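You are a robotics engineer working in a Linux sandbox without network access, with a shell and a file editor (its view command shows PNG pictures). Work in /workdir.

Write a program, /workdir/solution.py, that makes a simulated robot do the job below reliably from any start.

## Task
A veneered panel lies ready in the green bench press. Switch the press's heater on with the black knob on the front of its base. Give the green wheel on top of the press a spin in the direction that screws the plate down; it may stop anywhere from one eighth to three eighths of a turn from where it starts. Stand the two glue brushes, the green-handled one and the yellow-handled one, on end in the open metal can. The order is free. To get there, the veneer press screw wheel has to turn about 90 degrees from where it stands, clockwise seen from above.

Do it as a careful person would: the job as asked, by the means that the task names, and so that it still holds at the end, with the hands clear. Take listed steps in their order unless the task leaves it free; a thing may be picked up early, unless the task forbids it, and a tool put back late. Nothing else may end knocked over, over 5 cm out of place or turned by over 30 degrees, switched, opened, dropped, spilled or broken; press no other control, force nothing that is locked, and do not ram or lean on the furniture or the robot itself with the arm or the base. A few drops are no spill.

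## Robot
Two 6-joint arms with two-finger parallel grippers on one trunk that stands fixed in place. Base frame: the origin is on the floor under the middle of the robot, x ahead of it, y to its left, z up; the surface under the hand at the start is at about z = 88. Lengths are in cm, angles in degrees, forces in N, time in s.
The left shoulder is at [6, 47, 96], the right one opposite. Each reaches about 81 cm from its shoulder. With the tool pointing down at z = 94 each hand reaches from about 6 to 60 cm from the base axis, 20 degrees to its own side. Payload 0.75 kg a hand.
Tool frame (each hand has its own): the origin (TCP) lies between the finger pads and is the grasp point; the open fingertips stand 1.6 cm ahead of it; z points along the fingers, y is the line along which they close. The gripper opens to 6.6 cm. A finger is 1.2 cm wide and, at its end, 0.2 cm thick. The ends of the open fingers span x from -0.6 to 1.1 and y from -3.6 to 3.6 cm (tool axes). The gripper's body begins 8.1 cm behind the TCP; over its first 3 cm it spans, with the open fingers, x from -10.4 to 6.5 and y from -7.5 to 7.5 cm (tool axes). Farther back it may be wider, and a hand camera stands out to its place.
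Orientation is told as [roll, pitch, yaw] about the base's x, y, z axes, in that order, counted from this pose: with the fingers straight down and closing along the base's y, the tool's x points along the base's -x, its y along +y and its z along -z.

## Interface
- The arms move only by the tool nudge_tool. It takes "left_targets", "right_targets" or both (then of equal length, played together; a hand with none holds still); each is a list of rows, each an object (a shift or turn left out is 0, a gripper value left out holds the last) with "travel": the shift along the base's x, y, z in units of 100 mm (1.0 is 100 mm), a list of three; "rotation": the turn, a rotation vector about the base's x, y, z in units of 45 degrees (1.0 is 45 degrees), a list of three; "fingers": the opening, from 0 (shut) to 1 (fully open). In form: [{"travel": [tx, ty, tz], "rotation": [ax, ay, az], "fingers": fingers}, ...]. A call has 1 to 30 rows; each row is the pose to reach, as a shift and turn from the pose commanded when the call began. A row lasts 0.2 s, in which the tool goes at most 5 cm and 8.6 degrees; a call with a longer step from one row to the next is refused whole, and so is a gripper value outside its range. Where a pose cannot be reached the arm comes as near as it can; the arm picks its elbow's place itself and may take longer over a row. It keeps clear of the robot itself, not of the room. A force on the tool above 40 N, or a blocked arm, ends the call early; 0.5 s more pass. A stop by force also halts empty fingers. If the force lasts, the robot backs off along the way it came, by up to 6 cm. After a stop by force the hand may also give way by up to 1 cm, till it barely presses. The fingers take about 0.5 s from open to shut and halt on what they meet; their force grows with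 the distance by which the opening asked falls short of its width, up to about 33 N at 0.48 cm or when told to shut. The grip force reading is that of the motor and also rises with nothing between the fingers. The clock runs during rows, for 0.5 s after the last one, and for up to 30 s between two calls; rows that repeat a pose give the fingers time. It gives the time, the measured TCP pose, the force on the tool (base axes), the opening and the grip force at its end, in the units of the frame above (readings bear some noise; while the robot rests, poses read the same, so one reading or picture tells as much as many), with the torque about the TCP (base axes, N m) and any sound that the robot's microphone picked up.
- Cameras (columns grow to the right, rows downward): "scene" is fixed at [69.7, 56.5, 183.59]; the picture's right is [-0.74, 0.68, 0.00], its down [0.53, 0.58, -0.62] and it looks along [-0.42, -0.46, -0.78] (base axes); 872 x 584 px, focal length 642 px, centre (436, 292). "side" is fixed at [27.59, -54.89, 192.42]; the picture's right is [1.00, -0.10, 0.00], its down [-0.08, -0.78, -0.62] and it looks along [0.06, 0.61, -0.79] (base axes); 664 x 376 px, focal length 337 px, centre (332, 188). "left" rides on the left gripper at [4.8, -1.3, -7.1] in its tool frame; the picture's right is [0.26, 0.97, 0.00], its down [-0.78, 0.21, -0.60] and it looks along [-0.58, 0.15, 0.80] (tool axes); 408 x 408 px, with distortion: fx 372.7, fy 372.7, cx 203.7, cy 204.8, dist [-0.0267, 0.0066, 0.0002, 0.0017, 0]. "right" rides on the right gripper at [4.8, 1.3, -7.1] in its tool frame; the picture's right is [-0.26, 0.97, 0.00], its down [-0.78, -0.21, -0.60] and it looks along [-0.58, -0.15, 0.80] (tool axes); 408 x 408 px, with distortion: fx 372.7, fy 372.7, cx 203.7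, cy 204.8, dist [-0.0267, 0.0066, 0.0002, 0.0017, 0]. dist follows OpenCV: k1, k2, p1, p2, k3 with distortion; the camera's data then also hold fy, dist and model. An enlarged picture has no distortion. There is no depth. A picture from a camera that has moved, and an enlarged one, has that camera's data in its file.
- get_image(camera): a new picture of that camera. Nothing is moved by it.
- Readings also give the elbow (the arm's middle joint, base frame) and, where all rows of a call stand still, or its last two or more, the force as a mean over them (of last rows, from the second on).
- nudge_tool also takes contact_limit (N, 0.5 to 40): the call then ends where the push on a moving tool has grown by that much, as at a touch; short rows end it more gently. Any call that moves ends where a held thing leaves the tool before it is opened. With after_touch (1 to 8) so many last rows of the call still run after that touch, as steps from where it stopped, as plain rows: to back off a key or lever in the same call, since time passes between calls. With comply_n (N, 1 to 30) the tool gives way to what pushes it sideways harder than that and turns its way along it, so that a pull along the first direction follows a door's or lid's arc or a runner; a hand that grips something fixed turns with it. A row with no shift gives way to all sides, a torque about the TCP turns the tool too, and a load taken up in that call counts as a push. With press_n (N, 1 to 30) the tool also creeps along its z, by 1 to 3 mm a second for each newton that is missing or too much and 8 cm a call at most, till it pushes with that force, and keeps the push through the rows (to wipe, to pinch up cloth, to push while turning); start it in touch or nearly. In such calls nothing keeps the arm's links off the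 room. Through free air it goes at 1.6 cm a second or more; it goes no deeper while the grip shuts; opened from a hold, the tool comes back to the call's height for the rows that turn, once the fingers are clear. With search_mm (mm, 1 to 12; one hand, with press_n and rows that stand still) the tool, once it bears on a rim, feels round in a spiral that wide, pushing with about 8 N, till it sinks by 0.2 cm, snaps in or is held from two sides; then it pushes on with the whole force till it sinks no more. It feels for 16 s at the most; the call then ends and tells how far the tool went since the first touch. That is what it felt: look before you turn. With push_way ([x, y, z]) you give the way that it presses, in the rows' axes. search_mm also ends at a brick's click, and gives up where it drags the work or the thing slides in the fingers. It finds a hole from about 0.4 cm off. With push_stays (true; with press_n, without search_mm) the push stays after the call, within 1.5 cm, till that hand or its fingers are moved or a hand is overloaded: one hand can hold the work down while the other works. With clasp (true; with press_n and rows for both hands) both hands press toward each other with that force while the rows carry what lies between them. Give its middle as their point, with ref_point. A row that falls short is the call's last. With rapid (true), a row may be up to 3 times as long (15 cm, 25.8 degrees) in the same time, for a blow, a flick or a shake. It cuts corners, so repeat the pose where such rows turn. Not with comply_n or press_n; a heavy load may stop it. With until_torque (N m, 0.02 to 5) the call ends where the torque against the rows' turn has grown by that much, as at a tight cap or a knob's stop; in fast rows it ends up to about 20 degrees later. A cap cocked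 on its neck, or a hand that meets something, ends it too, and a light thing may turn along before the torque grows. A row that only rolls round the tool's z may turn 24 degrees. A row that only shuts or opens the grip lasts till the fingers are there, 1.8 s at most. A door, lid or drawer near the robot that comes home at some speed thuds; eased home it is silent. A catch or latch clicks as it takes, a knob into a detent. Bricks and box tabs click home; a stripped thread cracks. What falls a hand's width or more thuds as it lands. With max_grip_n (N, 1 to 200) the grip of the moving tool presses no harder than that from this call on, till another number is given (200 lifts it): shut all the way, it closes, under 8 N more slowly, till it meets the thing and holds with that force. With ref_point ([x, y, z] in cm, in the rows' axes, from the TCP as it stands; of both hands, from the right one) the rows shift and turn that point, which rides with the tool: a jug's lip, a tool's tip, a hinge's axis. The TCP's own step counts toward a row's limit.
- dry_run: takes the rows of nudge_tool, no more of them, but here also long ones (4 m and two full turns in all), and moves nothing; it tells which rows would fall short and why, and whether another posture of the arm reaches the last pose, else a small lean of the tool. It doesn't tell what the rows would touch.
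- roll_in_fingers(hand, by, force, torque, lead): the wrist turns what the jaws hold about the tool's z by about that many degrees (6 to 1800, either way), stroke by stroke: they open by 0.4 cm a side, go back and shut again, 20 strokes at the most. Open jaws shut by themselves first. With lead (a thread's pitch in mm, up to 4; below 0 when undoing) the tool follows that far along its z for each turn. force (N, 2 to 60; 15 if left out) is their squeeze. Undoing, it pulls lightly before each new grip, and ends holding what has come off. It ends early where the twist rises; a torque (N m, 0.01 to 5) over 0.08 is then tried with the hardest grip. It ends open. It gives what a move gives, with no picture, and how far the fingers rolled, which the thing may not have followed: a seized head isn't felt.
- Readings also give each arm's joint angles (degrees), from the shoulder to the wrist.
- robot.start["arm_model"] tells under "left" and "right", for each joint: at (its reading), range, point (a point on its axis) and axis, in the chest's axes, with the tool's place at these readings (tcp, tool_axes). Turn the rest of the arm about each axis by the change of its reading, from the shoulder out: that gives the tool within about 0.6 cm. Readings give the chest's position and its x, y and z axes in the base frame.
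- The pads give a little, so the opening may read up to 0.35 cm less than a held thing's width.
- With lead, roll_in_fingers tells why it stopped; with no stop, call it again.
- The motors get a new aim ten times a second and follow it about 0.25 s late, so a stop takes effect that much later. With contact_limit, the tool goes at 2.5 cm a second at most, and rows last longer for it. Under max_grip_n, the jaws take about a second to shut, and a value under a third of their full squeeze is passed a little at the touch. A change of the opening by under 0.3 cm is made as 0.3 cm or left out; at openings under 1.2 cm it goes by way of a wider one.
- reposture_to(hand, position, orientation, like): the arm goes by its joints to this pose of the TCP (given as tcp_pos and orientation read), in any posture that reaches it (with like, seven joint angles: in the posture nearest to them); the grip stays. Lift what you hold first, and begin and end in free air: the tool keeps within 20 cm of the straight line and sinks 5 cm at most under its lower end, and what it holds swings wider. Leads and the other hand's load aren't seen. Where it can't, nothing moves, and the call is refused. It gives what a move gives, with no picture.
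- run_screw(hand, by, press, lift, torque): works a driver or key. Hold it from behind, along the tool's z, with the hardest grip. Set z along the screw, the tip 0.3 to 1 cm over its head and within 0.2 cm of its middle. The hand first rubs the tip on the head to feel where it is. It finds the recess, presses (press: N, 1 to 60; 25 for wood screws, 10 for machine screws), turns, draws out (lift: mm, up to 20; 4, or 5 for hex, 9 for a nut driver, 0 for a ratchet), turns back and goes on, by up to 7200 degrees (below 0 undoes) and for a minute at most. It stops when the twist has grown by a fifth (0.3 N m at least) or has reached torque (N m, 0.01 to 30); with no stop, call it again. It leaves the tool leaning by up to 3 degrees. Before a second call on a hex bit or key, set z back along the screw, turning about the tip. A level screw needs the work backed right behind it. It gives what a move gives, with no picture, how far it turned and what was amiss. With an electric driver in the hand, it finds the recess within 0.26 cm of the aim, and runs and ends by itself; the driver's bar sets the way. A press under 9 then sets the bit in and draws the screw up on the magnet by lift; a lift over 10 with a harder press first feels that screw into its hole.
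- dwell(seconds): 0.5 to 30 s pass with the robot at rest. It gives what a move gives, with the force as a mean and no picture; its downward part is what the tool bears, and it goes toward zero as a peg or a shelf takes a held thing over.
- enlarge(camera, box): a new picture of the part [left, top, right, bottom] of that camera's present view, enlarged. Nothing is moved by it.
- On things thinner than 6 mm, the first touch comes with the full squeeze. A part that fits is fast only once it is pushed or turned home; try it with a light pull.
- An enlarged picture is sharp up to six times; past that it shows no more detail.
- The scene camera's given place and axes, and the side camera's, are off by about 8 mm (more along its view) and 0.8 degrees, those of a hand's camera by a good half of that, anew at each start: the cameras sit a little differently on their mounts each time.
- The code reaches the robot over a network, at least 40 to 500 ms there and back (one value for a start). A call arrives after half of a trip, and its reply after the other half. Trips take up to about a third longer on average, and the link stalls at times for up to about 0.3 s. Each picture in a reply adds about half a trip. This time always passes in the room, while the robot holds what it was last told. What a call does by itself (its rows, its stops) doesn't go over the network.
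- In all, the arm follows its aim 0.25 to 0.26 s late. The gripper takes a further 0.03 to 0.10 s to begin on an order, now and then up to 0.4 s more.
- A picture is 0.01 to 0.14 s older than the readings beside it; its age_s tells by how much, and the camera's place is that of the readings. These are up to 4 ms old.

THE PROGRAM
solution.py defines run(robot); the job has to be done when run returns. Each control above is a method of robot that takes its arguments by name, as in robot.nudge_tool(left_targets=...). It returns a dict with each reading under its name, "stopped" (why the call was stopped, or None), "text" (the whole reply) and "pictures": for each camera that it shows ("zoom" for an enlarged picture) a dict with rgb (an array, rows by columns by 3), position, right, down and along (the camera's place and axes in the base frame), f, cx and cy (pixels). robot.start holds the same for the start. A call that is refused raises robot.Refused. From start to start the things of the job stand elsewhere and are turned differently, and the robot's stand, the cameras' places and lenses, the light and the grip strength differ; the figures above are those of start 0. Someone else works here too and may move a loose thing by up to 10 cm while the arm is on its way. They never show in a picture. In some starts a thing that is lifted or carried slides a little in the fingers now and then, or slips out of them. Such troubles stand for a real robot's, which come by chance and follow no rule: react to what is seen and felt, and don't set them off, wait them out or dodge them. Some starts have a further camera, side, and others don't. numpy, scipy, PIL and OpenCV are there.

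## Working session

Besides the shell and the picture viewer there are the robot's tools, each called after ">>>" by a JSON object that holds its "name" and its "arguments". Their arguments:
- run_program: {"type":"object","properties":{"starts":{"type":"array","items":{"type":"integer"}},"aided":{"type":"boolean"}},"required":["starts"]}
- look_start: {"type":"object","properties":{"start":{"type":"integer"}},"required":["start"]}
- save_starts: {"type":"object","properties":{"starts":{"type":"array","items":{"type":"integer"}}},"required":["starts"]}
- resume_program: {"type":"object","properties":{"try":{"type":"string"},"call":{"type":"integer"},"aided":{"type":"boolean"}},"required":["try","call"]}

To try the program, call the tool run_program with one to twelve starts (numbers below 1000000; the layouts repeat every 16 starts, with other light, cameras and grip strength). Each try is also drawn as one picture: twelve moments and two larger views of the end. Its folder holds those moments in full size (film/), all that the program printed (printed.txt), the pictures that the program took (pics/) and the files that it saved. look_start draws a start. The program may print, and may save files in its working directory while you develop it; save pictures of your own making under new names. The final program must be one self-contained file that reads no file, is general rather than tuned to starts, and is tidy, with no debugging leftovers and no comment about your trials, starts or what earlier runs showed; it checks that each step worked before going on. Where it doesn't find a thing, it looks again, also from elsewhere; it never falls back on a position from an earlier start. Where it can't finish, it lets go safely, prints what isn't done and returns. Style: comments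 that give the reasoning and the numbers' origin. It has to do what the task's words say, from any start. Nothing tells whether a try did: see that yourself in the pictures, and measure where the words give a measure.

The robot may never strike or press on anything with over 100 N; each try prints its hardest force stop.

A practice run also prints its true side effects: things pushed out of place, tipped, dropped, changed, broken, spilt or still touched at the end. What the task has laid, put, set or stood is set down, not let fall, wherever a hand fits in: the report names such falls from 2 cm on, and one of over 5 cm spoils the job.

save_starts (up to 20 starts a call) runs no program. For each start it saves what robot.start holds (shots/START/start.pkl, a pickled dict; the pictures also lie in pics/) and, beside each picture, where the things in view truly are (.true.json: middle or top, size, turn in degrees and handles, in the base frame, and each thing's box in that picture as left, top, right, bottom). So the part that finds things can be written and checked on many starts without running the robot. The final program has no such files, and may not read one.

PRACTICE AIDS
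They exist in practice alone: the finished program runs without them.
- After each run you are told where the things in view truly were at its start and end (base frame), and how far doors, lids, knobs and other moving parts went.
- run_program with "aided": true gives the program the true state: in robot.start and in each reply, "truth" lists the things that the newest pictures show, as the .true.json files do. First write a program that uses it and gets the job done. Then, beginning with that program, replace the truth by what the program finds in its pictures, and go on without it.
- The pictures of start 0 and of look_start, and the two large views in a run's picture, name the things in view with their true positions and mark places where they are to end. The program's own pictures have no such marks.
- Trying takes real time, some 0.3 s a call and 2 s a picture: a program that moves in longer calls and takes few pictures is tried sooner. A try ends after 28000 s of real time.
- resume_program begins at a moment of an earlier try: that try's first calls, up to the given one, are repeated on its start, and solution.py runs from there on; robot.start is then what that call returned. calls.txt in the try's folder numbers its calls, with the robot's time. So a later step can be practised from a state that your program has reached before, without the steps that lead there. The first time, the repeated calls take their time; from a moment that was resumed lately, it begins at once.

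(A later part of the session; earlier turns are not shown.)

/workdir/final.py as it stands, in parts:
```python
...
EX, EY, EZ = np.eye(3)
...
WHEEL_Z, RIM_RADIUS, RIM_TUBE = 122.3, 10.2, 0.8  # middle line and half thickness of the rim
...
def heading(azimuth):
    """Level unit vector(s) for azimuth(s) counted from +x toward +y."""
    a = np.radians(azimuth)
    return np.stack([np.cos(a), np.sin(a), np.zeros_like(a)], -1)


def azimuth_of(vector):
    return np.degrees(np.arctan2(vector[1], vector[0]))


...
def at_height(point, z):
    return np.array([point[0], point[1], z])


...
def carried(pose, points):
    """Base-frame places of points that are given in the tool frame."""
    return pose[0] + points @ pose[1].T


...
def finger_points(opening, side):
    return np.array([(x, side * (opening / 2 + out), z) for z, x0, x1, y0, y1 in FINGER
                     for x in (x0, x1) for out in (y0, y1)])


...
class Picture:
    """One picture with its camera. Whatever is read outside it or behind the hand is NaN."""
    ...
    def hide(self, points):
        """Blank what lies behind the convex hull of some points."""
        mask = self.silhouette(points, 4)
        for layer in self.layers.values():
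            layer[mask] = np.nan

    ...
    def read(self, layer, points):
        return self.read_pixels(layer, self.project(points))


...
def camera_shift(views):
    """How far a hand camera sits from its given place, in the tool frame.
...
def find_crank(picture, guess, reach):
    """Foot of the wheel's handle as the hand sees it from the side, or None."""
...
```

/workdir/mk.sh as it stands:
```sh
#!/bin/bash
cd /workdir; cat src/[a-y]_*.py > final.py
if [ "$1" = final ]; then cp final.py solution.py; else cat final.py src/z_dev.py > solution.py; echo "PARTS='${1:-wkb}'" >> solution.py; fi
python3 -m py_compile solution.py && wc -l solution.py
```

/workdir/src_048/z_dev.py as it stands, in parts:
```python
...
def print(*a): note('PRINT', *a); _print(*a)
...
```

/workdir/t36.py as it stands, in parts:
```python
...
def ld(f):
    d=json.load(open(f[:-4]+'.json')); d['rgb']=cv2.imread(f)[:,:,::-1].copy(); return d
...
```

>>> {"name": "run_program", "arguments": {"starts": [215,173], "aided": true}}

```text
start 215: the program ran to its end; ended at 30 s after 24 calls; force stops 1, the hardest at 40 N; side effects: none; picture: runs/052_start215/film.png
truly, at the start (base frame, cm): veneer press heater switch middle [56.8, 36.0, 91.6], turned to -0.0 degrees (shut 0.0, open 90.0); veneer press screw wheel middle [72.7, 23.0, 122.3], turned to 0.0 degrees (shut 0.0, open 1800.0); glue brush middle [55.3, -19.0, 88.6], turned 0.0 degrees; boiler can middle [42.8, -1.7, 93.5], turned 55.0 degrees; hide glue brush middle [58.7, -28.1, 88.6], turned -169.0 degrees; glue rag middle [45.3, -44.7, 88.3], its own corners [[36.9, -52.5, 88.4], [52.6, -53.0, 88.3], [53.4, -37.3, 88.3], [37.7, -36.8, 88.4]], 100% lying open
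truly, at the end (base frame, cm): veneer press heater switch middle [56.8, 36.0, 91.6], turned to -0.0 degrees (shut 0.0, open 90.0); veneer press screw wheel middle [72.9, 23.3, 122.3], turned to 64.2 degrees (shut 0.0, open 1800.0); glue brush middle [55.3, -19.0, 88.6], turned 0.0 degrees; boiler can middle [42.8, -1.7, 93.5], turned 55.0 degrees; hide glue brush middle [58.7, -28.1, 88.6], turned -169.0 degrees; glue rag middle [45.3, -44.7, 88.3], its own corners [[36.9, -52.5, 88.4], [52.6, -53.0, 88.3], [53.4, -37.3, 88.3], [37.7, -36.8, 88.4]], 100% lying open
truly, parts that move: veneer press heater switch turns from 0 (shut) to 90 (open) degrees: -0 at the start, -0 to -0 on the way, -0 at the end; veneer press screw wheel turns from 0 (shut) to 1800 (open) degrees: 0 at the start, 0 to 73 on the way, 64.2 at the end; veneer press platen slides from 0 (shut) to 40 (open) mm: 0 at the start, 0 to 1.6 on the way, 1.4 at the end
0 [ 66.8  26.6 125. ] [-0.5 -2.2  0.5] [14.7, -4.1, 13.2] [0.09, 0.25, -0.12] 1.85 [ 17.  17.  66.  23.  12. -23.] False
4 [ 67.2  28.3 124.9] [-0.5 -2.1  0.4] [9.2, -4.4, 6.9] [-0.09, -0.29, 0.22] 1.82 [ 15.  17.  67.  33.  13. -32.] False
8 [ 67.7  29.5 124.9] [-0.9 -2.4  0.4] [-15.3, -2.2, -0.2] [-0.34, -0.2, 0.14] 1.8 [ 13.  17.  66.  39.  15. -38.] False
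12 [ 68.8  30.8 125. ] [-0.9 -2.3  0.4] [-18.7, -4.3, 0.5] [-0.05, -0.27, 0.14] 1.8 [ 11.  19.  63.  42.  17. -41.] False
16 [ 70.2  31.7 125. ] [-0.9 -2.3  0.4] [-21.2, -3.4, -0.3] [-0.11, -0.24, 0.08] 1.77 [ 10.  22.  58.  42.  19. -41.] False
20 [ 70.8  32.  125. ] [-1.8 -2.6  0.4] [11.8, 2.8, 10.8] [0.32, 0.9, -1.09] 1.8 [  9.  24.  54.  42.  22. -41.] True
Not done: standing the green brush in the can, standing the yellow brush in the can

start 173: the program ran to its end; ended at 34 s after 23 calls; force stops 0; side effects: none; picture: runs/052_start173/film.png
truly, at the start (base frame, cm): veneer press heater switch middle [56.8, 36.0, 91.6], turned to -0.0 degrees (shut 0.0, open 90.0); veneer press screw wheel middle [72.7, 23.0, 122.3], turned to 0.0 degrees (shut 0.0, open 1800.0); glue brush middle [43.7, -18.7, 88.6], turned 180.0 degrees; boiler can middle [43.0, -3.7, 93.5], turned 53.0 degrees; hide glue brush middle [60.2, -37.7, 88.6], turned -86.0 degrees; glue rag middle [45.3, -44.7, 88.3], its own corners [[36.9, -52.5, 88.4], [52.6, -53.0, 88.3], [53.4, -37.3, 88.3], [37.7, -36.8, 88.4]], 100% lying open
truly, at the end (base frame, cm): veneer press heater switch middle [56.8, 36.0, 91.6], turned to -0.0 degrees (shut 0.0, open 90.0); veneer press screw wheel middle [73.0, 23.3, 122.3], turned to 83.7 degrees (shut 0.0, open 1800.0); glue brush middle [43.7, -18.7, 88.6], turned 180.0 degrees; boiler can middle [43.0, -3.7, 93.5], turned 53.0 degrees; hide glue brush middle [60.2, -37.7, 88.6], turned -86.0 degrees; glue rag middle [45.3, -44.7, 88.3], its own corners [[36.9, -52.5, 88.4], [52.6, -53.0, 88.3], [53.4, -37.3, 88.3], [37.7, -36.8, 88.4]], 100% lying open
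truly, parts that move: veneer press heater switch turns from 0 (shut) to 90 (open) degrees: -0 at the start, -0 to -0 on the way, -0 at the end; veneer press screw wheel turns from 0 (shut) to 1800 (open) degrees: 0 at the start, 0 to 83.7 on the way, 83.7 at the end; veneer press platen slides from 0 (shut) to 40 (open) mm: 0 at the start, 0 to 1.9 on the way, 1.9 at the end
0 [ 66.   24.2 127.4] [ 0.  -0.6  0.3] [15.1, -9.6, 10.0] [-0.3, -0.34, -0.07] 1.45 [21. 18. 60. -3. 16.  3.] False
4 [ 66.4  25.5 127.3] [-0.2 -0.9  0.2] [11.5, -8.9, 10.5] [-0.23, -0.17, -0.03] 1.45 [19. 18. 61.  5. 16. -4.] False
8 [ 67.   27.1 127.3] [-0.5 -0.7  0.1] [-20.6, 1.2, -5.4] [-0.27, -0.27, 0.06] 1.47 [ 17.  18.  60.  12.  17. -11.] False
12 [ 68.2  28.3 127.2] [-0.5 -0.7  0.1] [-22.9, 0.9, -4.3] [-0.25, -0.26, 0.1] 1.43 [ 15.  20.  57.  17.  19. -16.] False
16 [ 69.8  29.2 127.2] [-0.4 -0.5  0.1] [-24.7, 0.9, -6.8] [-0.21, -0.29, 0.09] 1.41 [ 14.  24.  51.  19.  21. -18.] False
20 [ 71.4  29.8 127.2] [-0.3 -0.5  0.1] [-27.8, 2.0, -8.1] [-0.34, -0.23, 0.09] 1.39 [ 12.  28.  44.  20.  24. -18.] False
24 [ 72.8  29.9 127.3] [-0.2 -0.4  0.1] [-29.8, 2.7, -8.9] [-0.28, -0.29, 0.04] 1.34 [ 12.  33.  36.  18.  28. -17.] False
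Not done: standing the green brush in the can, standing the yellow brush in the can
```

```bash
cd /workdir && ./mk.sh final; python3 - <<'E'
from PIL import Image
import glob
F=sorted(glob.glob('runs/052_start215/pics/*zoom*.png'))[-2:]+sorted(glob.glob('runs/052_start173/pics/*zoom*.png'))[:2]
print(F)
W=Image.new('RGB',(1000,1000))
for i,f in enumerate(F): W.paste(Image.open(f).convert('RGB').resize((500,500)),(500*(i%2),500*(i//2)))
W.save('my/t.png')
E
```

```text
1636 solution.py
['runs/052_start215/pics/022_zoom.png', 'runs/052_start215/pics/023_zoom.png', 'runs/052_start173/pics/019_zoom.png', 'runs/052_start173/pics/020_zoom.png']
```

View /workdir/my/t.png

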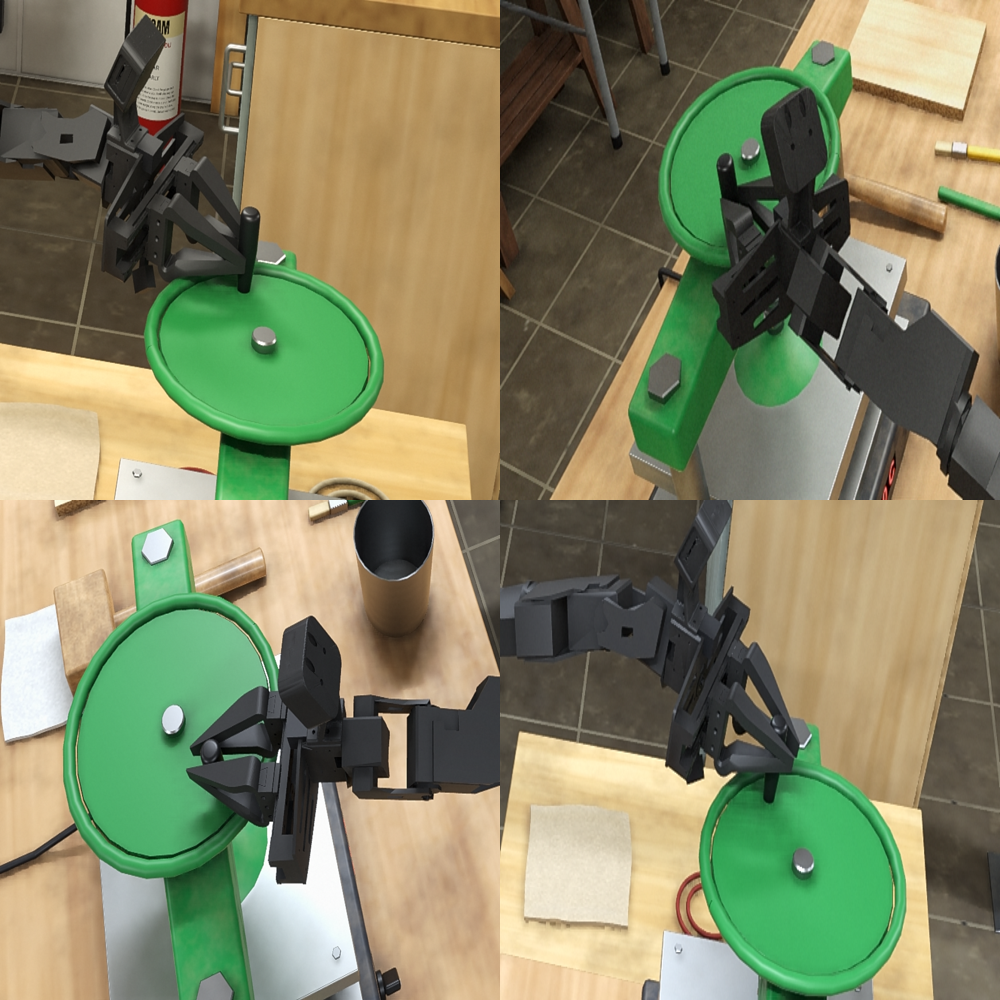

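```bash
cd /workdir && sed -n 1,22p t36.py | cut -c1-240; cat runs/051_start215/pics/009_left.json | head -c 700
```

```text
exec(open('t9.py').read().split("if __name__")[0])
exec(open('src/d_job.py').read()); exec(open('src/e_brush.py').read())
import glob,json
def ld(f):
    d=json.load(open(f[:-4]+'.json')); d['rgb']=cv2.imread(f)[:,:,::-1].copy(); return d
def pose_of(d):
    # tool pose from the right camera's given mount
    M=np.array([[-0.26,0.97,0],[-0.78,-0.21,-0.60],[-0.58,-0.15,0.80]]); u,_,v=np.linalg.svd(M); M=u@v
    A=np.array([d['right'],d['down'],d['along']]).T@M; u,_,v=np.linalg.svd(A); A=u@v
    return np.array(d['position'])-A@[4.8,1.3,-7.1],A
def run_shift(run):
    d=ld('runs/%s/pics/000_right.png'%run); return camera_shift([(Picture(d),pose_of(d))])
def mask_of(picture,points):
    px=picture.project(points); m=np.zeros((408,408),np.uint8); px=px[~np.isnan(px[:,0])]
    if len(px)>2: cv2.fillConvexPoly(m,cv2.convexHull(px.round().astype(np.int32)),1)
    return m>0
def scores(picture,pose,colour,grip,miss=0.3,slides=(0,)):
    weights=np.where(picture.layers[colour]>HANDLE_LEVEL[colour],1.0,-miss)
    tilts=np.arange(-40.0,125.0,1.5); S=np.zeros((len(tilts),len(slides)))
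    for i,t in enumerate(tilts):
      for j,sl in enumerate(slides):
        butt=grip.length+sl-BRUSH_LENGTH*(grip.sign>0)
{"position": [52.97, 27.02, 122.55], "right": [0.2867, 0.9255, -0.2474], "down": [-0.3228, 0.3365, 0.8846], "along": [0.902, -0.1737, 0.3952], "f": 372.7, "cx": 203.7, "cy": 204.8, "fy": 372.7, "dist": [-0.0267, 0.0066, 0.0002, 0.0017, 0], "model": "radial", "age_s": 0.023}
```

```bash
cd /workdir && cat > t53.py <<'E'
exec(open('t36.py').read().split("if __name__=='__main__':\n  D=")[0])
from multiprocessing import Pool
def pose_l(d):
    M=np.array([[0.26,0.97,0],[-0.78,0.21,-0.60],[-0.58,0.15,0.80]]); u,_,v=np.linalg.svd(M); M=u@v
    A=np.array([d['right'],d['down'],d['along']]).T@M; u,_,v=np.linalg.svd(A); A=u@v
    return np.array(d['position'])-A@[4.8,-1.3,-7.1],A
def load(run):
    F=sorted(glob.glob(run+'/pics/*_left.png'))[:3]; D=[ld(f) for f in F]; P=[pose_l(d) for d in D]
    sh=camera_shift([(Picture(d),p) for d,p in zip(D,P)]); out=[]
    for d,p in zip(D[1:],P[1:]):
        q=Picture(d,p[1]@sh)
        for s in (1,-1): q.hide(carried(p,finger_points(6.55,s)))
        out.append((q,p))
    return out
def one(run):
    (a,pa),(b,pb)=load(run); yaw=azimuth_of(pa[1][:,2]); h=heading(yaw); l=heading(yaw+90)
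    far=find_crank(a,at_height(pa[0]+13.3*h,WHEEL_Z),4.5)
    if far is None: return run,None
    far=far-0.6*h+0.3*EZ; near=find_crank(b,far,2.4)
    return run,far,None if near is None else np.array([h,l,EZ])@(near-far)
if __name__=='__main__':
    runs=[r for r in sorted(glob.glob('runs/04[23489]_start*'))]
    with Pool() as P: R=P.map(one,runs)
    R.sort(key=lambda r:int(r[0].split('start')[1])%16)
    for r in R:
        n=int(r[0].split('start')[1]); print(n%16,n,None if r[1] is None else ('z %.1f'%r[1][2],None if r[2] is None else np.round(r[2],1).tolist()))
E
python3 t53.py
```

```text
0 176 ('z 122.8', [-0.2, 0.5, -0.3])
0 192 ('z 122.8', [-0.1, 0.5, -0.3])
0 208 ('z 122.7', [-0.2, 0.4, -0.1])
1 177 ('z 122.0', [0.2, 0.3, 0.0])
1 193 ('z 122.1', [0.6, 0.3, -0.0])
1 209 ('z 122.0', [0.8, 0.3, 0.3])
2 178 ('z 123.0', [-0.4, 0.3, -0.2])
2 194 ('z 123.0', [-0.2, 0.2, -0.2])
2 210 ('z 123.0', [-0.7, 0.1, -0.1])
3 179 ('z 123.8', [-0.2, 0.2, -0.4])
3 195 ('z 123.6', [-0.3, 0.1, -0.4])
3 211 ('z 123.7', [-0.1, 0.2, -0.4])
4 180 ('z 122.1', [-0.3, -0.2, 0.2])
4 212 ('z 122.4', [0.0, 0.1, -0.1])
5 181 ('z 122.0', [-0.1, 0.5, 0.2])
5 213 ('z 122.0', [-0.3, 0.6, 0.1])
6 182 ('z 124.0', [-0.2, -0.3, -0.4])
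6 214 ('z 124.1', [-0.5, -0.2, -0.5])
7 183 ('z 120.5', [0.1, 1.2, 0.5])
7 215 ('z 120.4', None)
8 152 ('z 122.7', [-0.4, -0.6, -0.3])
8 184 ('z 122.5', [-0.1, -0.3, -0.0])
8 168 ('z 122.6', [0.2, -0.5, -0.2])
9 153 ('z 122.8', [-0.1, 0.1, -0.1])
9 185 ('z 122.8', [-0.4, 0.0, -0.2])
9 169 ('z 122.9', [-0.2, 0.0, -0.2])
10 154 ('z 123.2', [-0.6, -0.4, -0.3])
10 186 ('z 122.7', [-0.6, -0.5, 0.0])
10 170 ('z 123.2', [-0.6, -0.4, -0.4])
11 155 ('z 122.4', [0.1, 0.6, -0.1])
11 187 ('z 122.3', [-0.2, 0.5, 0.0])
11 171 ('z 122.5', [0.0, 0.7, -0.2])
12 156 ('z 122.6', [-0.1, -0.2, -0.2])
12 188 ('z 122.5', [-0.2, -0.3, -0.1])
12 172 ('z 122.5', [-0.1, -0.3, -0.1])
13 157 ('z 123.5', [-0.2, -0.1, -0.4])
13 189 ('z 123.3', [-0.5, -0.1, -0.4])
13 173 ('z 123.0', [0.0, -0.2, -0.2])
14 158 ('z 122.7', [-0.1, 0.1, -0.1])
14 190 ('z 122.7', [-0.5, -0.0, -0.1])
14 174 ('z 122.9', [0.1, 0.0, -0.2])
15 159 ('z 123.1', [-0.1, -0.4, -0.3])
15 191 ('z 122.9', [-0.2, -0.5, -0.2])
15 175 ('z 122.8', [-0.3, -0.5, 0.1])
```

```bash
cd /workdir && ./mk.sh final && rm -rf src_053 && cp -r src src_053 && md5sum solution.py && awk 'length>100' solution.py | wc -l && grep -n "print(\|open(\|truth" solution.py
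```

```text
1636 solution.py
97b20b073b38a1a1aba24ae4bee4b5c8  solution.py
0
1615:            print(f"Trouble in {name}: {trouble}")
1636:    print("Not done: " + ", ".join(undone) if undone else "The whole job is done.")
```

>>> {"name": "run_program", "arguments": {"starts": [224,225,226,227,228,229,230,231]}}

```text
start 224: the program ran to its end; ended at 355 s after 208 calls; force stops 0; side effects: none; picture: runs/053_start224/film.png
truly, at the start (base frame, cm): veneer press heater switch middle [46.8, 36.0, 91.6], turned to -0.0 degrees (shut 0.0, open 90.0); veneer press screw wheel middle [62.7, 23.0, 122.3], turned to 0.0 degrees (shut 0.0, open 1800.0); glue brush middle [33.9, -11.6, 88.6], turned 105.0 degrees; boiler can middle [45.0, -8.0, 93.5], turned 0.0 degrees; hide glue brush middle [35.7, -27.2, 88.6], turned 7.0 degrees; glue rag middle [35.3, -44.7, 88.3], its own corners [[26.9, -52.5, 88.4], [42.6, -53.0, 88.3], [43.4, -37.3, 88.3], [27.7, -36.8, 88.4]], 100% lying open; brad tacker trigger middle [60.8, -67.0, 104.3], slid to -0.0 (shut 0.0, open 0.4); veneer press platen middle [63.0, 23.0, 103.2], slid to 0.0 (shut 0.0, open 4.0); brad tacker safety nose middle [57.6, -67.0, 89.1], slid to -0.0 (shut 0.0, open 0.4); tack cloth middle [36.2, 73.3, 80.3], its own corners [[28.6, 63.9, 80.4], [45.2, 65.7, 80.4], [43.6, 82.3, 80.3], [27.0, 80.5, 80.4]], 100% lying open
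truly, at the end (base frame, cm): veneer press heater switch middle [46.8, 36.0, 91.6], turned to 90.0 degrees (shut 0.0, open 90.0); veneer press screw wheel middle [63.0, 23.3, 122.3], turned to 88.6 degrees (shut 0.0, open 1800.0); glue brush middle [41.7, -9.5, 97.9], turned 7.0 degrees; boiler can middle [45.7, -8.3, 93.5], turned -6.0 degrees; hide glue brush middle [48.0, -11.8, 98.1], turned 127.0 degrees; glue rag middle [35.3, -44.7, 88.3], its own corners [[26.9, -52.5, 88.4], [42.6, -53.0, 88.3], [43.4, -37.3, 88.3], [27.7, -36.8, 88.4]], 100% lying open; brad tacker trigger middle [60.8, -67.0, 104.3], slid to -0.0 (shut 0.0, open 0.4); veneer press platen middle [63.0, 23.0, 103.0], slid to 0.2 (shut 0.0, open 4.0); brad tacker safety nose middle [57.6, -67.0, 89.1], slid to -0.0 (shut 0.0, open 0.4)
truly, parts that move: veneer press heater switch turns from 0 (shut) to 90 (open) degrees: -0 at the start, -0 to 90 on the way, 90 at the end; veneer press screw wheel turns from 0 (shut) to 1800 (open) degrees: 0 at the start, 0 to 88.6 on the way, 88.6 at the end; brad tacker trigger slides from 0 (shut) to 4 (open) mm: -0 at the start, -0 to -0 on the way, -0 at the end; veneer press platen slides from 0 (shut) to 40 (open) mm: 0 at the start, 0 to 2 on the way, 2 at the end; brad tacker safety nose slides from 0 (shut) to 4 (open) mm: -0 at the start, -0 to -0 on the way, -0 at the end; knob drawer slides from 0 (shut) to 306 (open) mm: 0 at the start, 0 to 0 on the way, 0 at the end; glide drawer slides from 0 (shut) to 306 (open) mm: 0 at the start, 0 to 0 on the way, 0 at the end; clamp cupboard door turns from 0 (shut) to 100 (open) degrees: 0 at the start, 0 to 0 on the way, 0 at the end
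Trouble in standing the yellow brush in the can: it does not lie where it was seen
Trouble in standing the yellow brush in the can: stopped in row 8 (right hand): the held thing left the tool; the commanded pose is now the measured one
Trouble in standing the yellow brush in the can: stopped in row 6 (right hand): the held thing left the tool; the commanded pose is now the measured one
The whole job is done.

start 225: the program ran to its end; ended at 235 s after 148 calls; force stops 0; side effects: none; picture: runs/053_start225/film.png
truly, at the start (base frame, cm): veneer press heater switch middle [56.8, 36.0, 91.6], turned to -0.0 degrees (shut 0.0, open 90.0); veneer press screw wheel middle [72.7, 23.0, 122.3], turned to 0.0 degrees (shut 0.0, open 1800.0); glue brush middle [46.8, -18.6, 88.6], turned 13.0 degrees; boiler can middle [48.0, 0.4, 93.5], turned -1.0 degrees; hide glue brush middle [52.8, -30.4, 88.6], turned 178.0 degrees; glue rag middle [45.3, -44.7, 88.3], its own corners [[36.9, -52.5, 88.4], [52.6, -53.0, 88.3], [53.4, -37.3, 88.3], [37.7, -36.8, 88.4]], 100% lying open
truly, at the end (base frame, cm): veneer press heater switch middle [56.8, 36.0, 91.6], turned to 88.8 degrees (shut 0.0, open 90.0); veneer press screw wheel middle [73.0, 23.3, 122.3], turned to 87.9 degrees (shut 0.0, open 1800.0); glue brush middle [46.3, -1.1, 96.4], turned 38.0 degrees; boiler can middle [48.0, 0.4, 93.5], turned -1.0 degrees; hide glue brush middle [48.2, 4.6, 98.1], turned 126.0 degrees; glue rag middle [45.3, -44.7, 88.3], its own corners [[36.9, -52.5, 88.4], [52.6, -53.0, 88.3], [53.4, -37.3, 88.3], [37.7, -36.8, 88.4]], 100% lying open
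truly, parts that move: veneer press heater switch turns from 0 (shut) to 90 (open) degrees: -0 at the start, -0 to 88.8 on the way, 88.8 at the end; veneer press screw wheel turns from 0 (shut) to 1800 (open) degrees: 0 at the start, 0 to 87.9 on the way, 87.9 at the end; veneer press platen slides from 0 (shut) to 40 (open) mm: 0 at the start, 0 to 2 on the way, 2 at the end; brad tacker safety nose slides from 0 (shut) to 4 (open) mm: -0 at the start, -0 to -0 on the way, -0 at the end; brad tacker trigger slides from 0 (shut) to 4 (open) mm: -0 at the start, -0 to -0 on the way, -0 at the end
Trouble in standing the green brush in the can: it does not lie where it was seen
The whole job is done.

start 226: the program ran to its end; ended at 246 s after 158 calls; force stops 0; side effects: none; picture: runs/053_start226/film.png
truly, at the start (base frame, cm): veneer press heater switch middle [56.8, 36.0, 91.6], turned to -0.0 degrees (shut 0.0, open 90.0); veneer press screw wheel middle [72.7, 23.0, 122.3], turned to 0.0 degrees (shut 0.0, open 1800.0); glue brush middle [49.5, -16.2, 88.6], turned 153.0 degrees; boiler can middle [47.4, -0.9, 93.5], turned -84.0 degrees; hide glue brush middle [53.1, -27.0, 88.6], turned 178.0 degrees; glue rag middle [45.3, -44.7, 88.3], its own corners [[36.9, -52.5, 88.4], [52.6, -53.0, 88.3], [53.4, -37.3, 88.3], [37.7, -36.8, 88.4]], 100% lying open
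truly, at the end (base frame, cm): veneer press heater switch middle [56.8, 36.0, 91.6], turned to 90.0 degrees (shut 0.0, open 90.0); veneer press screw wheel middle [73.0, 23.3, 122.3], turned to 84.1 degrees (shut 0.0, open 1800.0); glue brush middle [43.4, 0.1, 98.0], turned -169.0 degrees; boiler can middle [47.6, -0.9, 93.5], turned -85.0 degrees; hide glue brush middle [52.0, -2.0, 98.1], turned -47.0 degrees; glue rag middle [45.3, -44.7, 88.3], its own corners [[36.9, -52.5, 88.4], [52.6, -53.0, 88.3], [53.4, -37.3, 88.3], [37.7, -36.8, 88.4]], 100% lying open
truly, parts that move: veneer press heater switch turns from 0 (shut) to 90 (open) degrees: -0 at the start, -0 to 90 on the way, 90 at the end; veneer press screw wheel turns from 0 (shut) to 1800 (open) degrees: 0 at the start, 0 to 84.1 on the way, 84.1 at the end; veneer press platen slides from 0 (shut) to 40 (open) mm: 0 at the start, 0 to 1.9 on the way, 1.9 at the end; glide drawer slides from 0 (shut) to 306 (open) mm: 0 at the start, 0 to 0 on the way, 0 at the end
Trouble in standing the green brush in the can: stopped in row 8 (right hand): the held thing left the tool; the commanded pose is now the measured one
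The whole job is done.

start 227: the program ran to its end; ended at 225 s after 138 calls; force stops 0; side effects: none; picture: runs/053_start227/film.png
truly, at the start (base frame, cm): veneer press heater switch middle [46.8, 36.0, 91.6], turned to -0.0 degrees (shut 0.0, open 90.0); veneer press screw wheel middle [62.7, 23.0, 122.3], turned to 0.0 degrees (shut 0.0, open 1800.0); glue brush middle [36.0, -22.6, 88.6], turned 10.0 degrees; boiler can middle [33.8, -4.3, 93.5], turned 84.0 degrees; hide glue brush middle [45.5, -28.5, 88.6], turned 3.0 degrees; glue rag middle [35.3, -44.7, 88.3], its own corners [[26.9, -52.5, 88.4], [42.6, -53.0, 88.3], [43.4, -37.3, 88.3], [27.7, -36.8, 88.4]], 100% lying open; brad tacker trigger middle [60.8, -67.0, 104.3], slid to -0.0 (shut 0.0, open 0.4); veneer press platen middle [63.0, 23.0, 103.2], slid to 0.0 (shut 0.0, open 4.0); brad tacker safety nose middle [57.6, -67.0, 89.1], slid to -0.0 (shut 0.0, open 0.4); tack cloth middle [36.2, 73.3, 80.3], its own corners [[28.6, 63.9, 80.4], [45.2, 65.7, 80.4], [43.6, 82.3, 80.3], [27.0, 80.5, 80.4]], 100% lying open
truly, at the end (base frame, cm): veneer press heater switch middle [46.8, 36.0, 91.6], turned to 90.0 degrees (shut 0.0, open 90.0); veneer press screw wheel middle [63.0, 23.3, 122.3], turned to 88.6 degrees (shut 0.0, open 1800.0); glue brush middle [29.5, -7.9, 98.0], turned 25.0 degrees; boiler can middle [33.3, -5.4, 93.5], turned 74.0 degrees; hide glue brush middle [37.5, -4.4, 98.1], turned -158.0 degrees; glue rag middle [35.3, -44.7, 88.3], its own corners [[26.9, -52.5, 88.4], [42.6, -53.0, 88.3], [43.4, -37.3, 88.3], [27.7, -36.8, 88.4]], 100% lying open; brad tacker trigger middle [60.8, -67.0, 104.3], slid to -0.0 (shut 0.0, open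 0.4); veneer press platen middle [63.0, 23.0, 103.0], slid to 0.2 (shut 0.0, open 4.0); brad tacker safety nose middle [57.6, -67.0, 89.1], slid to -0.0 (shut 0.0, open 0.4)
truly, parts that move: veneer press heater switch turns from 0 (shut) to 90 (open) degrees: -0 at the start, -0 to 90 on the way, 90 at the end; veneer press screw wheel turns from 0 (shut) to 1800 (open) degrees: 0 at the start, 0 to 88.6 on the way, 88.6 at the end; brad tacker trigger slides from 0 (shut) to 4 (open) mm: -0 at the start, -0 to -0 on the way, -0 at the end; veneer press platen slides from 0 (shut) to 40 (open) mm: 0 at the start, 0 to 2 on the way, 2 at the end; brad tacker safety nose slides from 0 (shut) to 4 (open) mm: -0 at the start, -0 to -0 on the way, -0 at the end
The whole job is done.

start 228: the program ran to its end; ended at 257 s after 130 calls; force stops 0; side effects: none; picture: runs/053_start228/film.png
truly, at the start (base frame, cm): veneer press heater switch middle [46.8, 36.0, 91.6], turned to -0.0 degrees (shut 0.0, open 90.0); veneer press screw wheel middle [62.7, 23.0, 122.3], turned to 0.0 degrees (shut 0.0, open 1800.0); glue brush middle [45.3, -19.0, 88.6], turned 0.0 degrees; boiler can middle [35.7, -8.0, 93.5], turned 169.0 degrees; hide glue brush middle [38.7, -24.4, 88.6], turned 171.0 degrees; glue rag middle [35.3, -44.7, 88.3], its own corners [[26.9, -52.5, 88.4], [42.6, -53.0, 88.3], [43.4, -37.3, 88.3], [27.7, -36.8, 88.4]], 100% lying open; brad tacker trigger middle [60.8, -67.0, 104.3], slid to -0.0 (shut 0.0, open 0.4); veneer press platen middle [63.0, 23.0, 103.2], slid to 0.0 (shut 0.0, open 4.0); brad tacker safety nose middle [57.6, -67.0, 89.1], slid to -0.0 (shut 0.0, open 0.4); tack cloth middle [36.2, 73.3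, 80.3], its own corners [[28.6, 63.9, 80.4], [45.2, 65.7, 80.4], [43.6, 82.3, 80.3], [27.0, 80.5, 80.4]], 100% lying open
truly, at the end (base frame, cm): veneer press heater switch middle [46.8, 36.0, 91.6], turned to 88.9 degrees (shut 0.0, open 90.0); veneer press screw wheel middle [63.0, 23.3, 122.3], turned to 89.3 degrees (shut 0.0, open 1800.0); glue brush middle [34.8, -5.0, 96.3], turned 115.0 degrees; boiler can middle [34.6, -7.5, 93.5], turned 178.0 degrees; hide glue brush middle [33.6, -9.6, 96.1], turned -94.0 degrees; glue rag middle [35.3, -44.7, 88.3], its own corners [[26.9, -52.5, 88.4], [42.6, -53.0, 88.3], [43.4, -37.3, 88.3], [27.7, -36.8, 88.4]], 100% lying open; brad tacker trigger middle [60.8, -67.0, 104.3], slid to -0.0 (shut 0.0, open 0.4); veneer press platen middle [63.0, 23.0, 103.0], slid to 0.2 (shut 0.0, open 4.0); brad tacker safety nose middle [57.6, -67.0, 89.1], slid to -0.0 (shut 0.0, open 0.4); laid-up veneer panel middle [63.0, 23.0, 97.4], turned 0.0 degrees
truly, parts that move: veneer press heater switch turns from 0 (shut) to 90 (open) degrees: -0 at the start, -0 to 89.1 on the way, 88.9 at the end; veneer press screw wheel turns from 0 (shut) to 1800 (open) degrees: 0 at the start, 0 to 89.3 on the way, 89.3 at the end; brad tacker trigger slides from 0 (shut) to 4 (open) mm: -0 at the start, -0 to -0 on the way, -0 at the end; veneer press platen slides from 0 (shut) to 40 (open) mm: 0 at the start, 0 to 2 on the way, 2 at the end; brad tacker safety nose slides from 0 (shut) to 4 (open) mm: -0 at the start, -0 to -0 on the way, -0 at the end
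The whole job is done.

start 229: the program ran to its end; ended at 213 s after 133 calls; force stops 0; side effects: none; picture: runs/053_start229/film.png
truly, at the start (base frame, cm): veneer press heater switch middle [51.8, 41.0, 91.6], turned to -0.0 degrees (shut 0.0, open 90.0); veneer press screw wheel middle [67.7, 28.0, 122.3], turned to 0.0 degrees (shut 0.0, open 1800.0); glue brush middle [45.0, -15.2, 88.6], turned -28.0 degrees; boiler can middle [43.2, 2.0, 93.5], turned -173.0 degrees; hide glue brush middle [52.2, -32.2, 88.6], turned -93.0 degrees; glue rag middle [40.3, -39.7, 88.3], its own corners [[31.9, -47.5, 88.4], [47.6, -48.0, 88.3], [48.4, -32.3, 88.3], [32.7, -31.8, 88.4]], 100% lying open; brad tacker trigger middle [65.8, -62.0, 104.3], slid to -0.0 (shut 0.0, open 0.4); sander battery middle [46.0, -83.0, 101.0], turned -90.0 degrees; veneer press platen middle [68.0, 28.0, 103.2], slid to 0.0 (shut 0.0, open 4.0); sander battery release key middle [51.4, -83.0, 101.0], slid to -0.0 (shut 0.0, open 0.4); brad tacker safety nose middle [62.6, -62.0, 89.1], slid to -0.0 (shut 0.0, open 0.4)
truly, at the end (base frame, cm): veneer press heater switch middle [51.8, 41.0, 91.6], turned to 89.6 degrees (shut 0.0, open 90.0); veneer press screw wheel middle [68.0, 28.3, 122.3], turned to 91.8 degrees (shut 0.0, open 1800.0); glue brush middle [39.0, 1.4, 98.1], turned 15.0 degrees; boiler can middle [43.3, 2.1, 93.5], turned -171.0 degrees; hide glue brush middle [47.5, 0.8, 98.1], turned -26.0 degrees; glue rag middle [40.3, -39.7, 88.3], its own corners [[31.9, -47.5, 88.4], [47.6, -48.0, 88.3], [48.4, -32.3, 88.3], [32.7, -31.8, 88.4]], 100% lying open; brad tacker trigger middle [65.8, -62.0, 104.3], slid to -0.0 (shut 0.0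, open 0.4); sander battery middle [46.0, -83.0, 101.0], turned -90.0 degrees; veneer press platen middle [68.0, 28.0, 103.0], slid to 0.2 (shut 0.0, open 4.0); sander battery release key middle [51.4, -83.0, 101.0], slid to -0.0 (shut 0.0, open 0.4)
truly, parts that move: veneer press heater switch turns from 0 (shut) to 90 (open) degrees: -0 at the start, -0 to 89.6 on the way, 89.6 at the end; veneer press screw wheel turns from 0 (shut) to 1800 (open) degrees: 0 at the start, 0 to 91.8 on the way, 91.8 at the end; brad tacker trigger slides from 0 (shut) to 4 (open) mm: -0 at the start, -0 to -0 on the way, -0 at the end; veneer press platen slides from 0 (shut) to 40 (open) mm: 0 at the start, 0 to 2 on the way, 2 at the end; sander battery release key slides from 0 (shut) to 4 (open) mm: -0 at the start, -0 to -0 on the way, -0 at the end; brad tacker safety nose slides from 0 (shut) to 4 (open) mm: -0 at the start, -0 to -0 on the way, -0 at the end; tacker battery release key slides from 0 (shut) to 4 (open) mm: -0 at the start, -0 to -0 on the way, -0 at the end; palm sander pad turns from 0 (shut) to 360 (open) degrees: -0 at the start, -0 to -0 on the way, -0 at the end
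The whole job is done.

start 230: the program ran to its end; ended at 206 s after 131 calls; force stops 0; side effects: none; picture: runs/053_start230/film.png
truly, at the start (base frame, cm): veneer press heater switch middle [51.8, 31.0, 91.6], turned to -0.0 degrees (shut 0.0, open 90.0); veneer press screw wheel middle [67.7, 18.0, 122.3], turned to 0.0 degrees (shut 0.0, open 1800.0); glue brush middle [50.3, -24.0, 88.6], turned 0.0 degrees; boiler can middle [47.8, -13.3, 93.5], turned 0.0 degrees; hide glue brush middle [41.7, -32.8, 88.6], turned 160.0 degrees; glue rag middle [40.3, -49.7, 88.3], its own corners [[31.9, -57.5, 88.4], [47.6, -58.0, 88.3], [48.4, -42.3, 88.3], [32.7, -41.8, 88.4]], 100% lying open; tack cloth middle [41.2, 68.3, 80.3], its own corners [[33.6, 58.9, 80.4], [50.2, 60.7, 80.4], [48.6, 77.3, 80.3], [32.0, 75.5, 80.4]], 100% lying open
truly, at the end (base frame, cm): veneer press heater switch middle [51.8, 31.0, 91.6], turned to 90.0 degrees (shut 0.0, open 90.0); veneer press screw wheel middle [68.0, 18.3, 122.3], turned to 90.1 degrees (shut 0.0, open 1800.0); glue brush middle [43.9, -10.5, 98.1], turned -26.0 degrees; boiler can middle [47.5, -12.9, 93.5], turned 2.0 degrees; hide glue brush middle [51.9, -12.6, 98.1], turned -6.0 degrees; glue rag middle [40.3, -49.7, 88.3], its own corners [[31.9, -57.5, 88.4], [47.6, -58.0, 88.3], [48.4, -42.3, 88.3], [32.7, -41.8, 88.4]], 100% lying open; tack cloth middle [41.2, 68.3, 80.3], its own corners [[33.6, 58.9, 80.4], [50.2, 60.7, 80.4], [48.6, 77.3, 80.3], [32.0, 75.5, 80.4]], 100% lying open
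truly, parts that move: veneer press heater switch turns from 0 (shut) to 90 (open) degrees: -0 at the start, -0 to 90 on the way, 90 at the end; veneer press screw wheel turns from 0 (shut) to 1800 (open) degrees: 0 at the start, 0 to 90.1 on the way, 90.1 at the end; veneer press platen slides from 0 (shut) to 40 (open) mm: 0 at the start, 0 to 2 on the way, 2 at the end; knob drawer slides from 0 (shut) to 306 (open) mm: 0 at the start, 0 to 0 on the way, 0 at the end; glide drawer slides from 0 (shut) to 306 (open) mm: 0 at the start, 0 to 0 on the way, 0 at the end; clamp cupboard door turns from 0 (shut) to 100 (open) degrees: 0 at the start, 0 to 0 on the way, 0 at the end
The whole job is done.

start 231: the program ran to its end; ended at 225 s after 133 calls; force stops 0; side effects: none; picture: runs/053_start231/film.png
truly, at the start (base frame, cm): veneer press heater switch middle [56.8, 36.0, 91.6], turned to -0.0 degrees (shut 0.0, open 90.0); veneer press screw wheel middle [72.7, 23.0, 122.3], turned to 0.0 degrees (shut 0.0, open 1800.0); glue brush middle [55.3, -19.0, 88.6], turned 0.0 degrees; boiler can middle [42.8, -1.7, 93.5], turned 55.0 degrees; hide glue brush middle [58.7, -28.1, 88.6], turned -169.0 degrees; glue rag middle [45.3, -44.7, 88.3], its own corners [[36.9, -52.5, 88.4], [52.6, -53.0, 88.3], [53.4, -37.3, 88.3], [37.7, -36.8, 88.4]], 100% lying open
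truly, at the end (base frame, cm): veneer press heater switch middle [56.8, 36.0, 91.6], turned to 88.6 degrees (shut 0.0, open 90.0); veneer press screw wheel middle [73.0, 23.3, 122.3], turned to 88.3 degrees (shut 0.0, open 1800.0); glue brush middle [40.4, -5.4, 98.0], turned 22.0 degrees; boiler can middle [44.1, -3.3, 93.5], turned 52.0 degrees; hide glue brush middle [45.5, -5.0, 96.1], turned -71.0 degrees; glue rag middle [45.3, -44.7, 88.3], its own corners [[36.9, -52.5, 88.4], [52.6, -53.0, 88.3], [53.4, -37.3, 88.3], [37.7, -36.8, 88.4]], 100% lying open
truly, parts that move: veneer press heater switch turns from 0 (shut) to 90 (open) degrees: -0 at the start, -0 to 88.6 on the way, 88.6 at the end; veneer press screw wheel turns from 0 (shut) to 1800 (open) degrees: 0 at the start, 0 to 91 on the way, 88.3 at the end; veneer press platen slides from 0 (shut) to 40 (open) mm: 0 at the start, 0 to 2 on the way, 2 at the end
The whole job is done.
```

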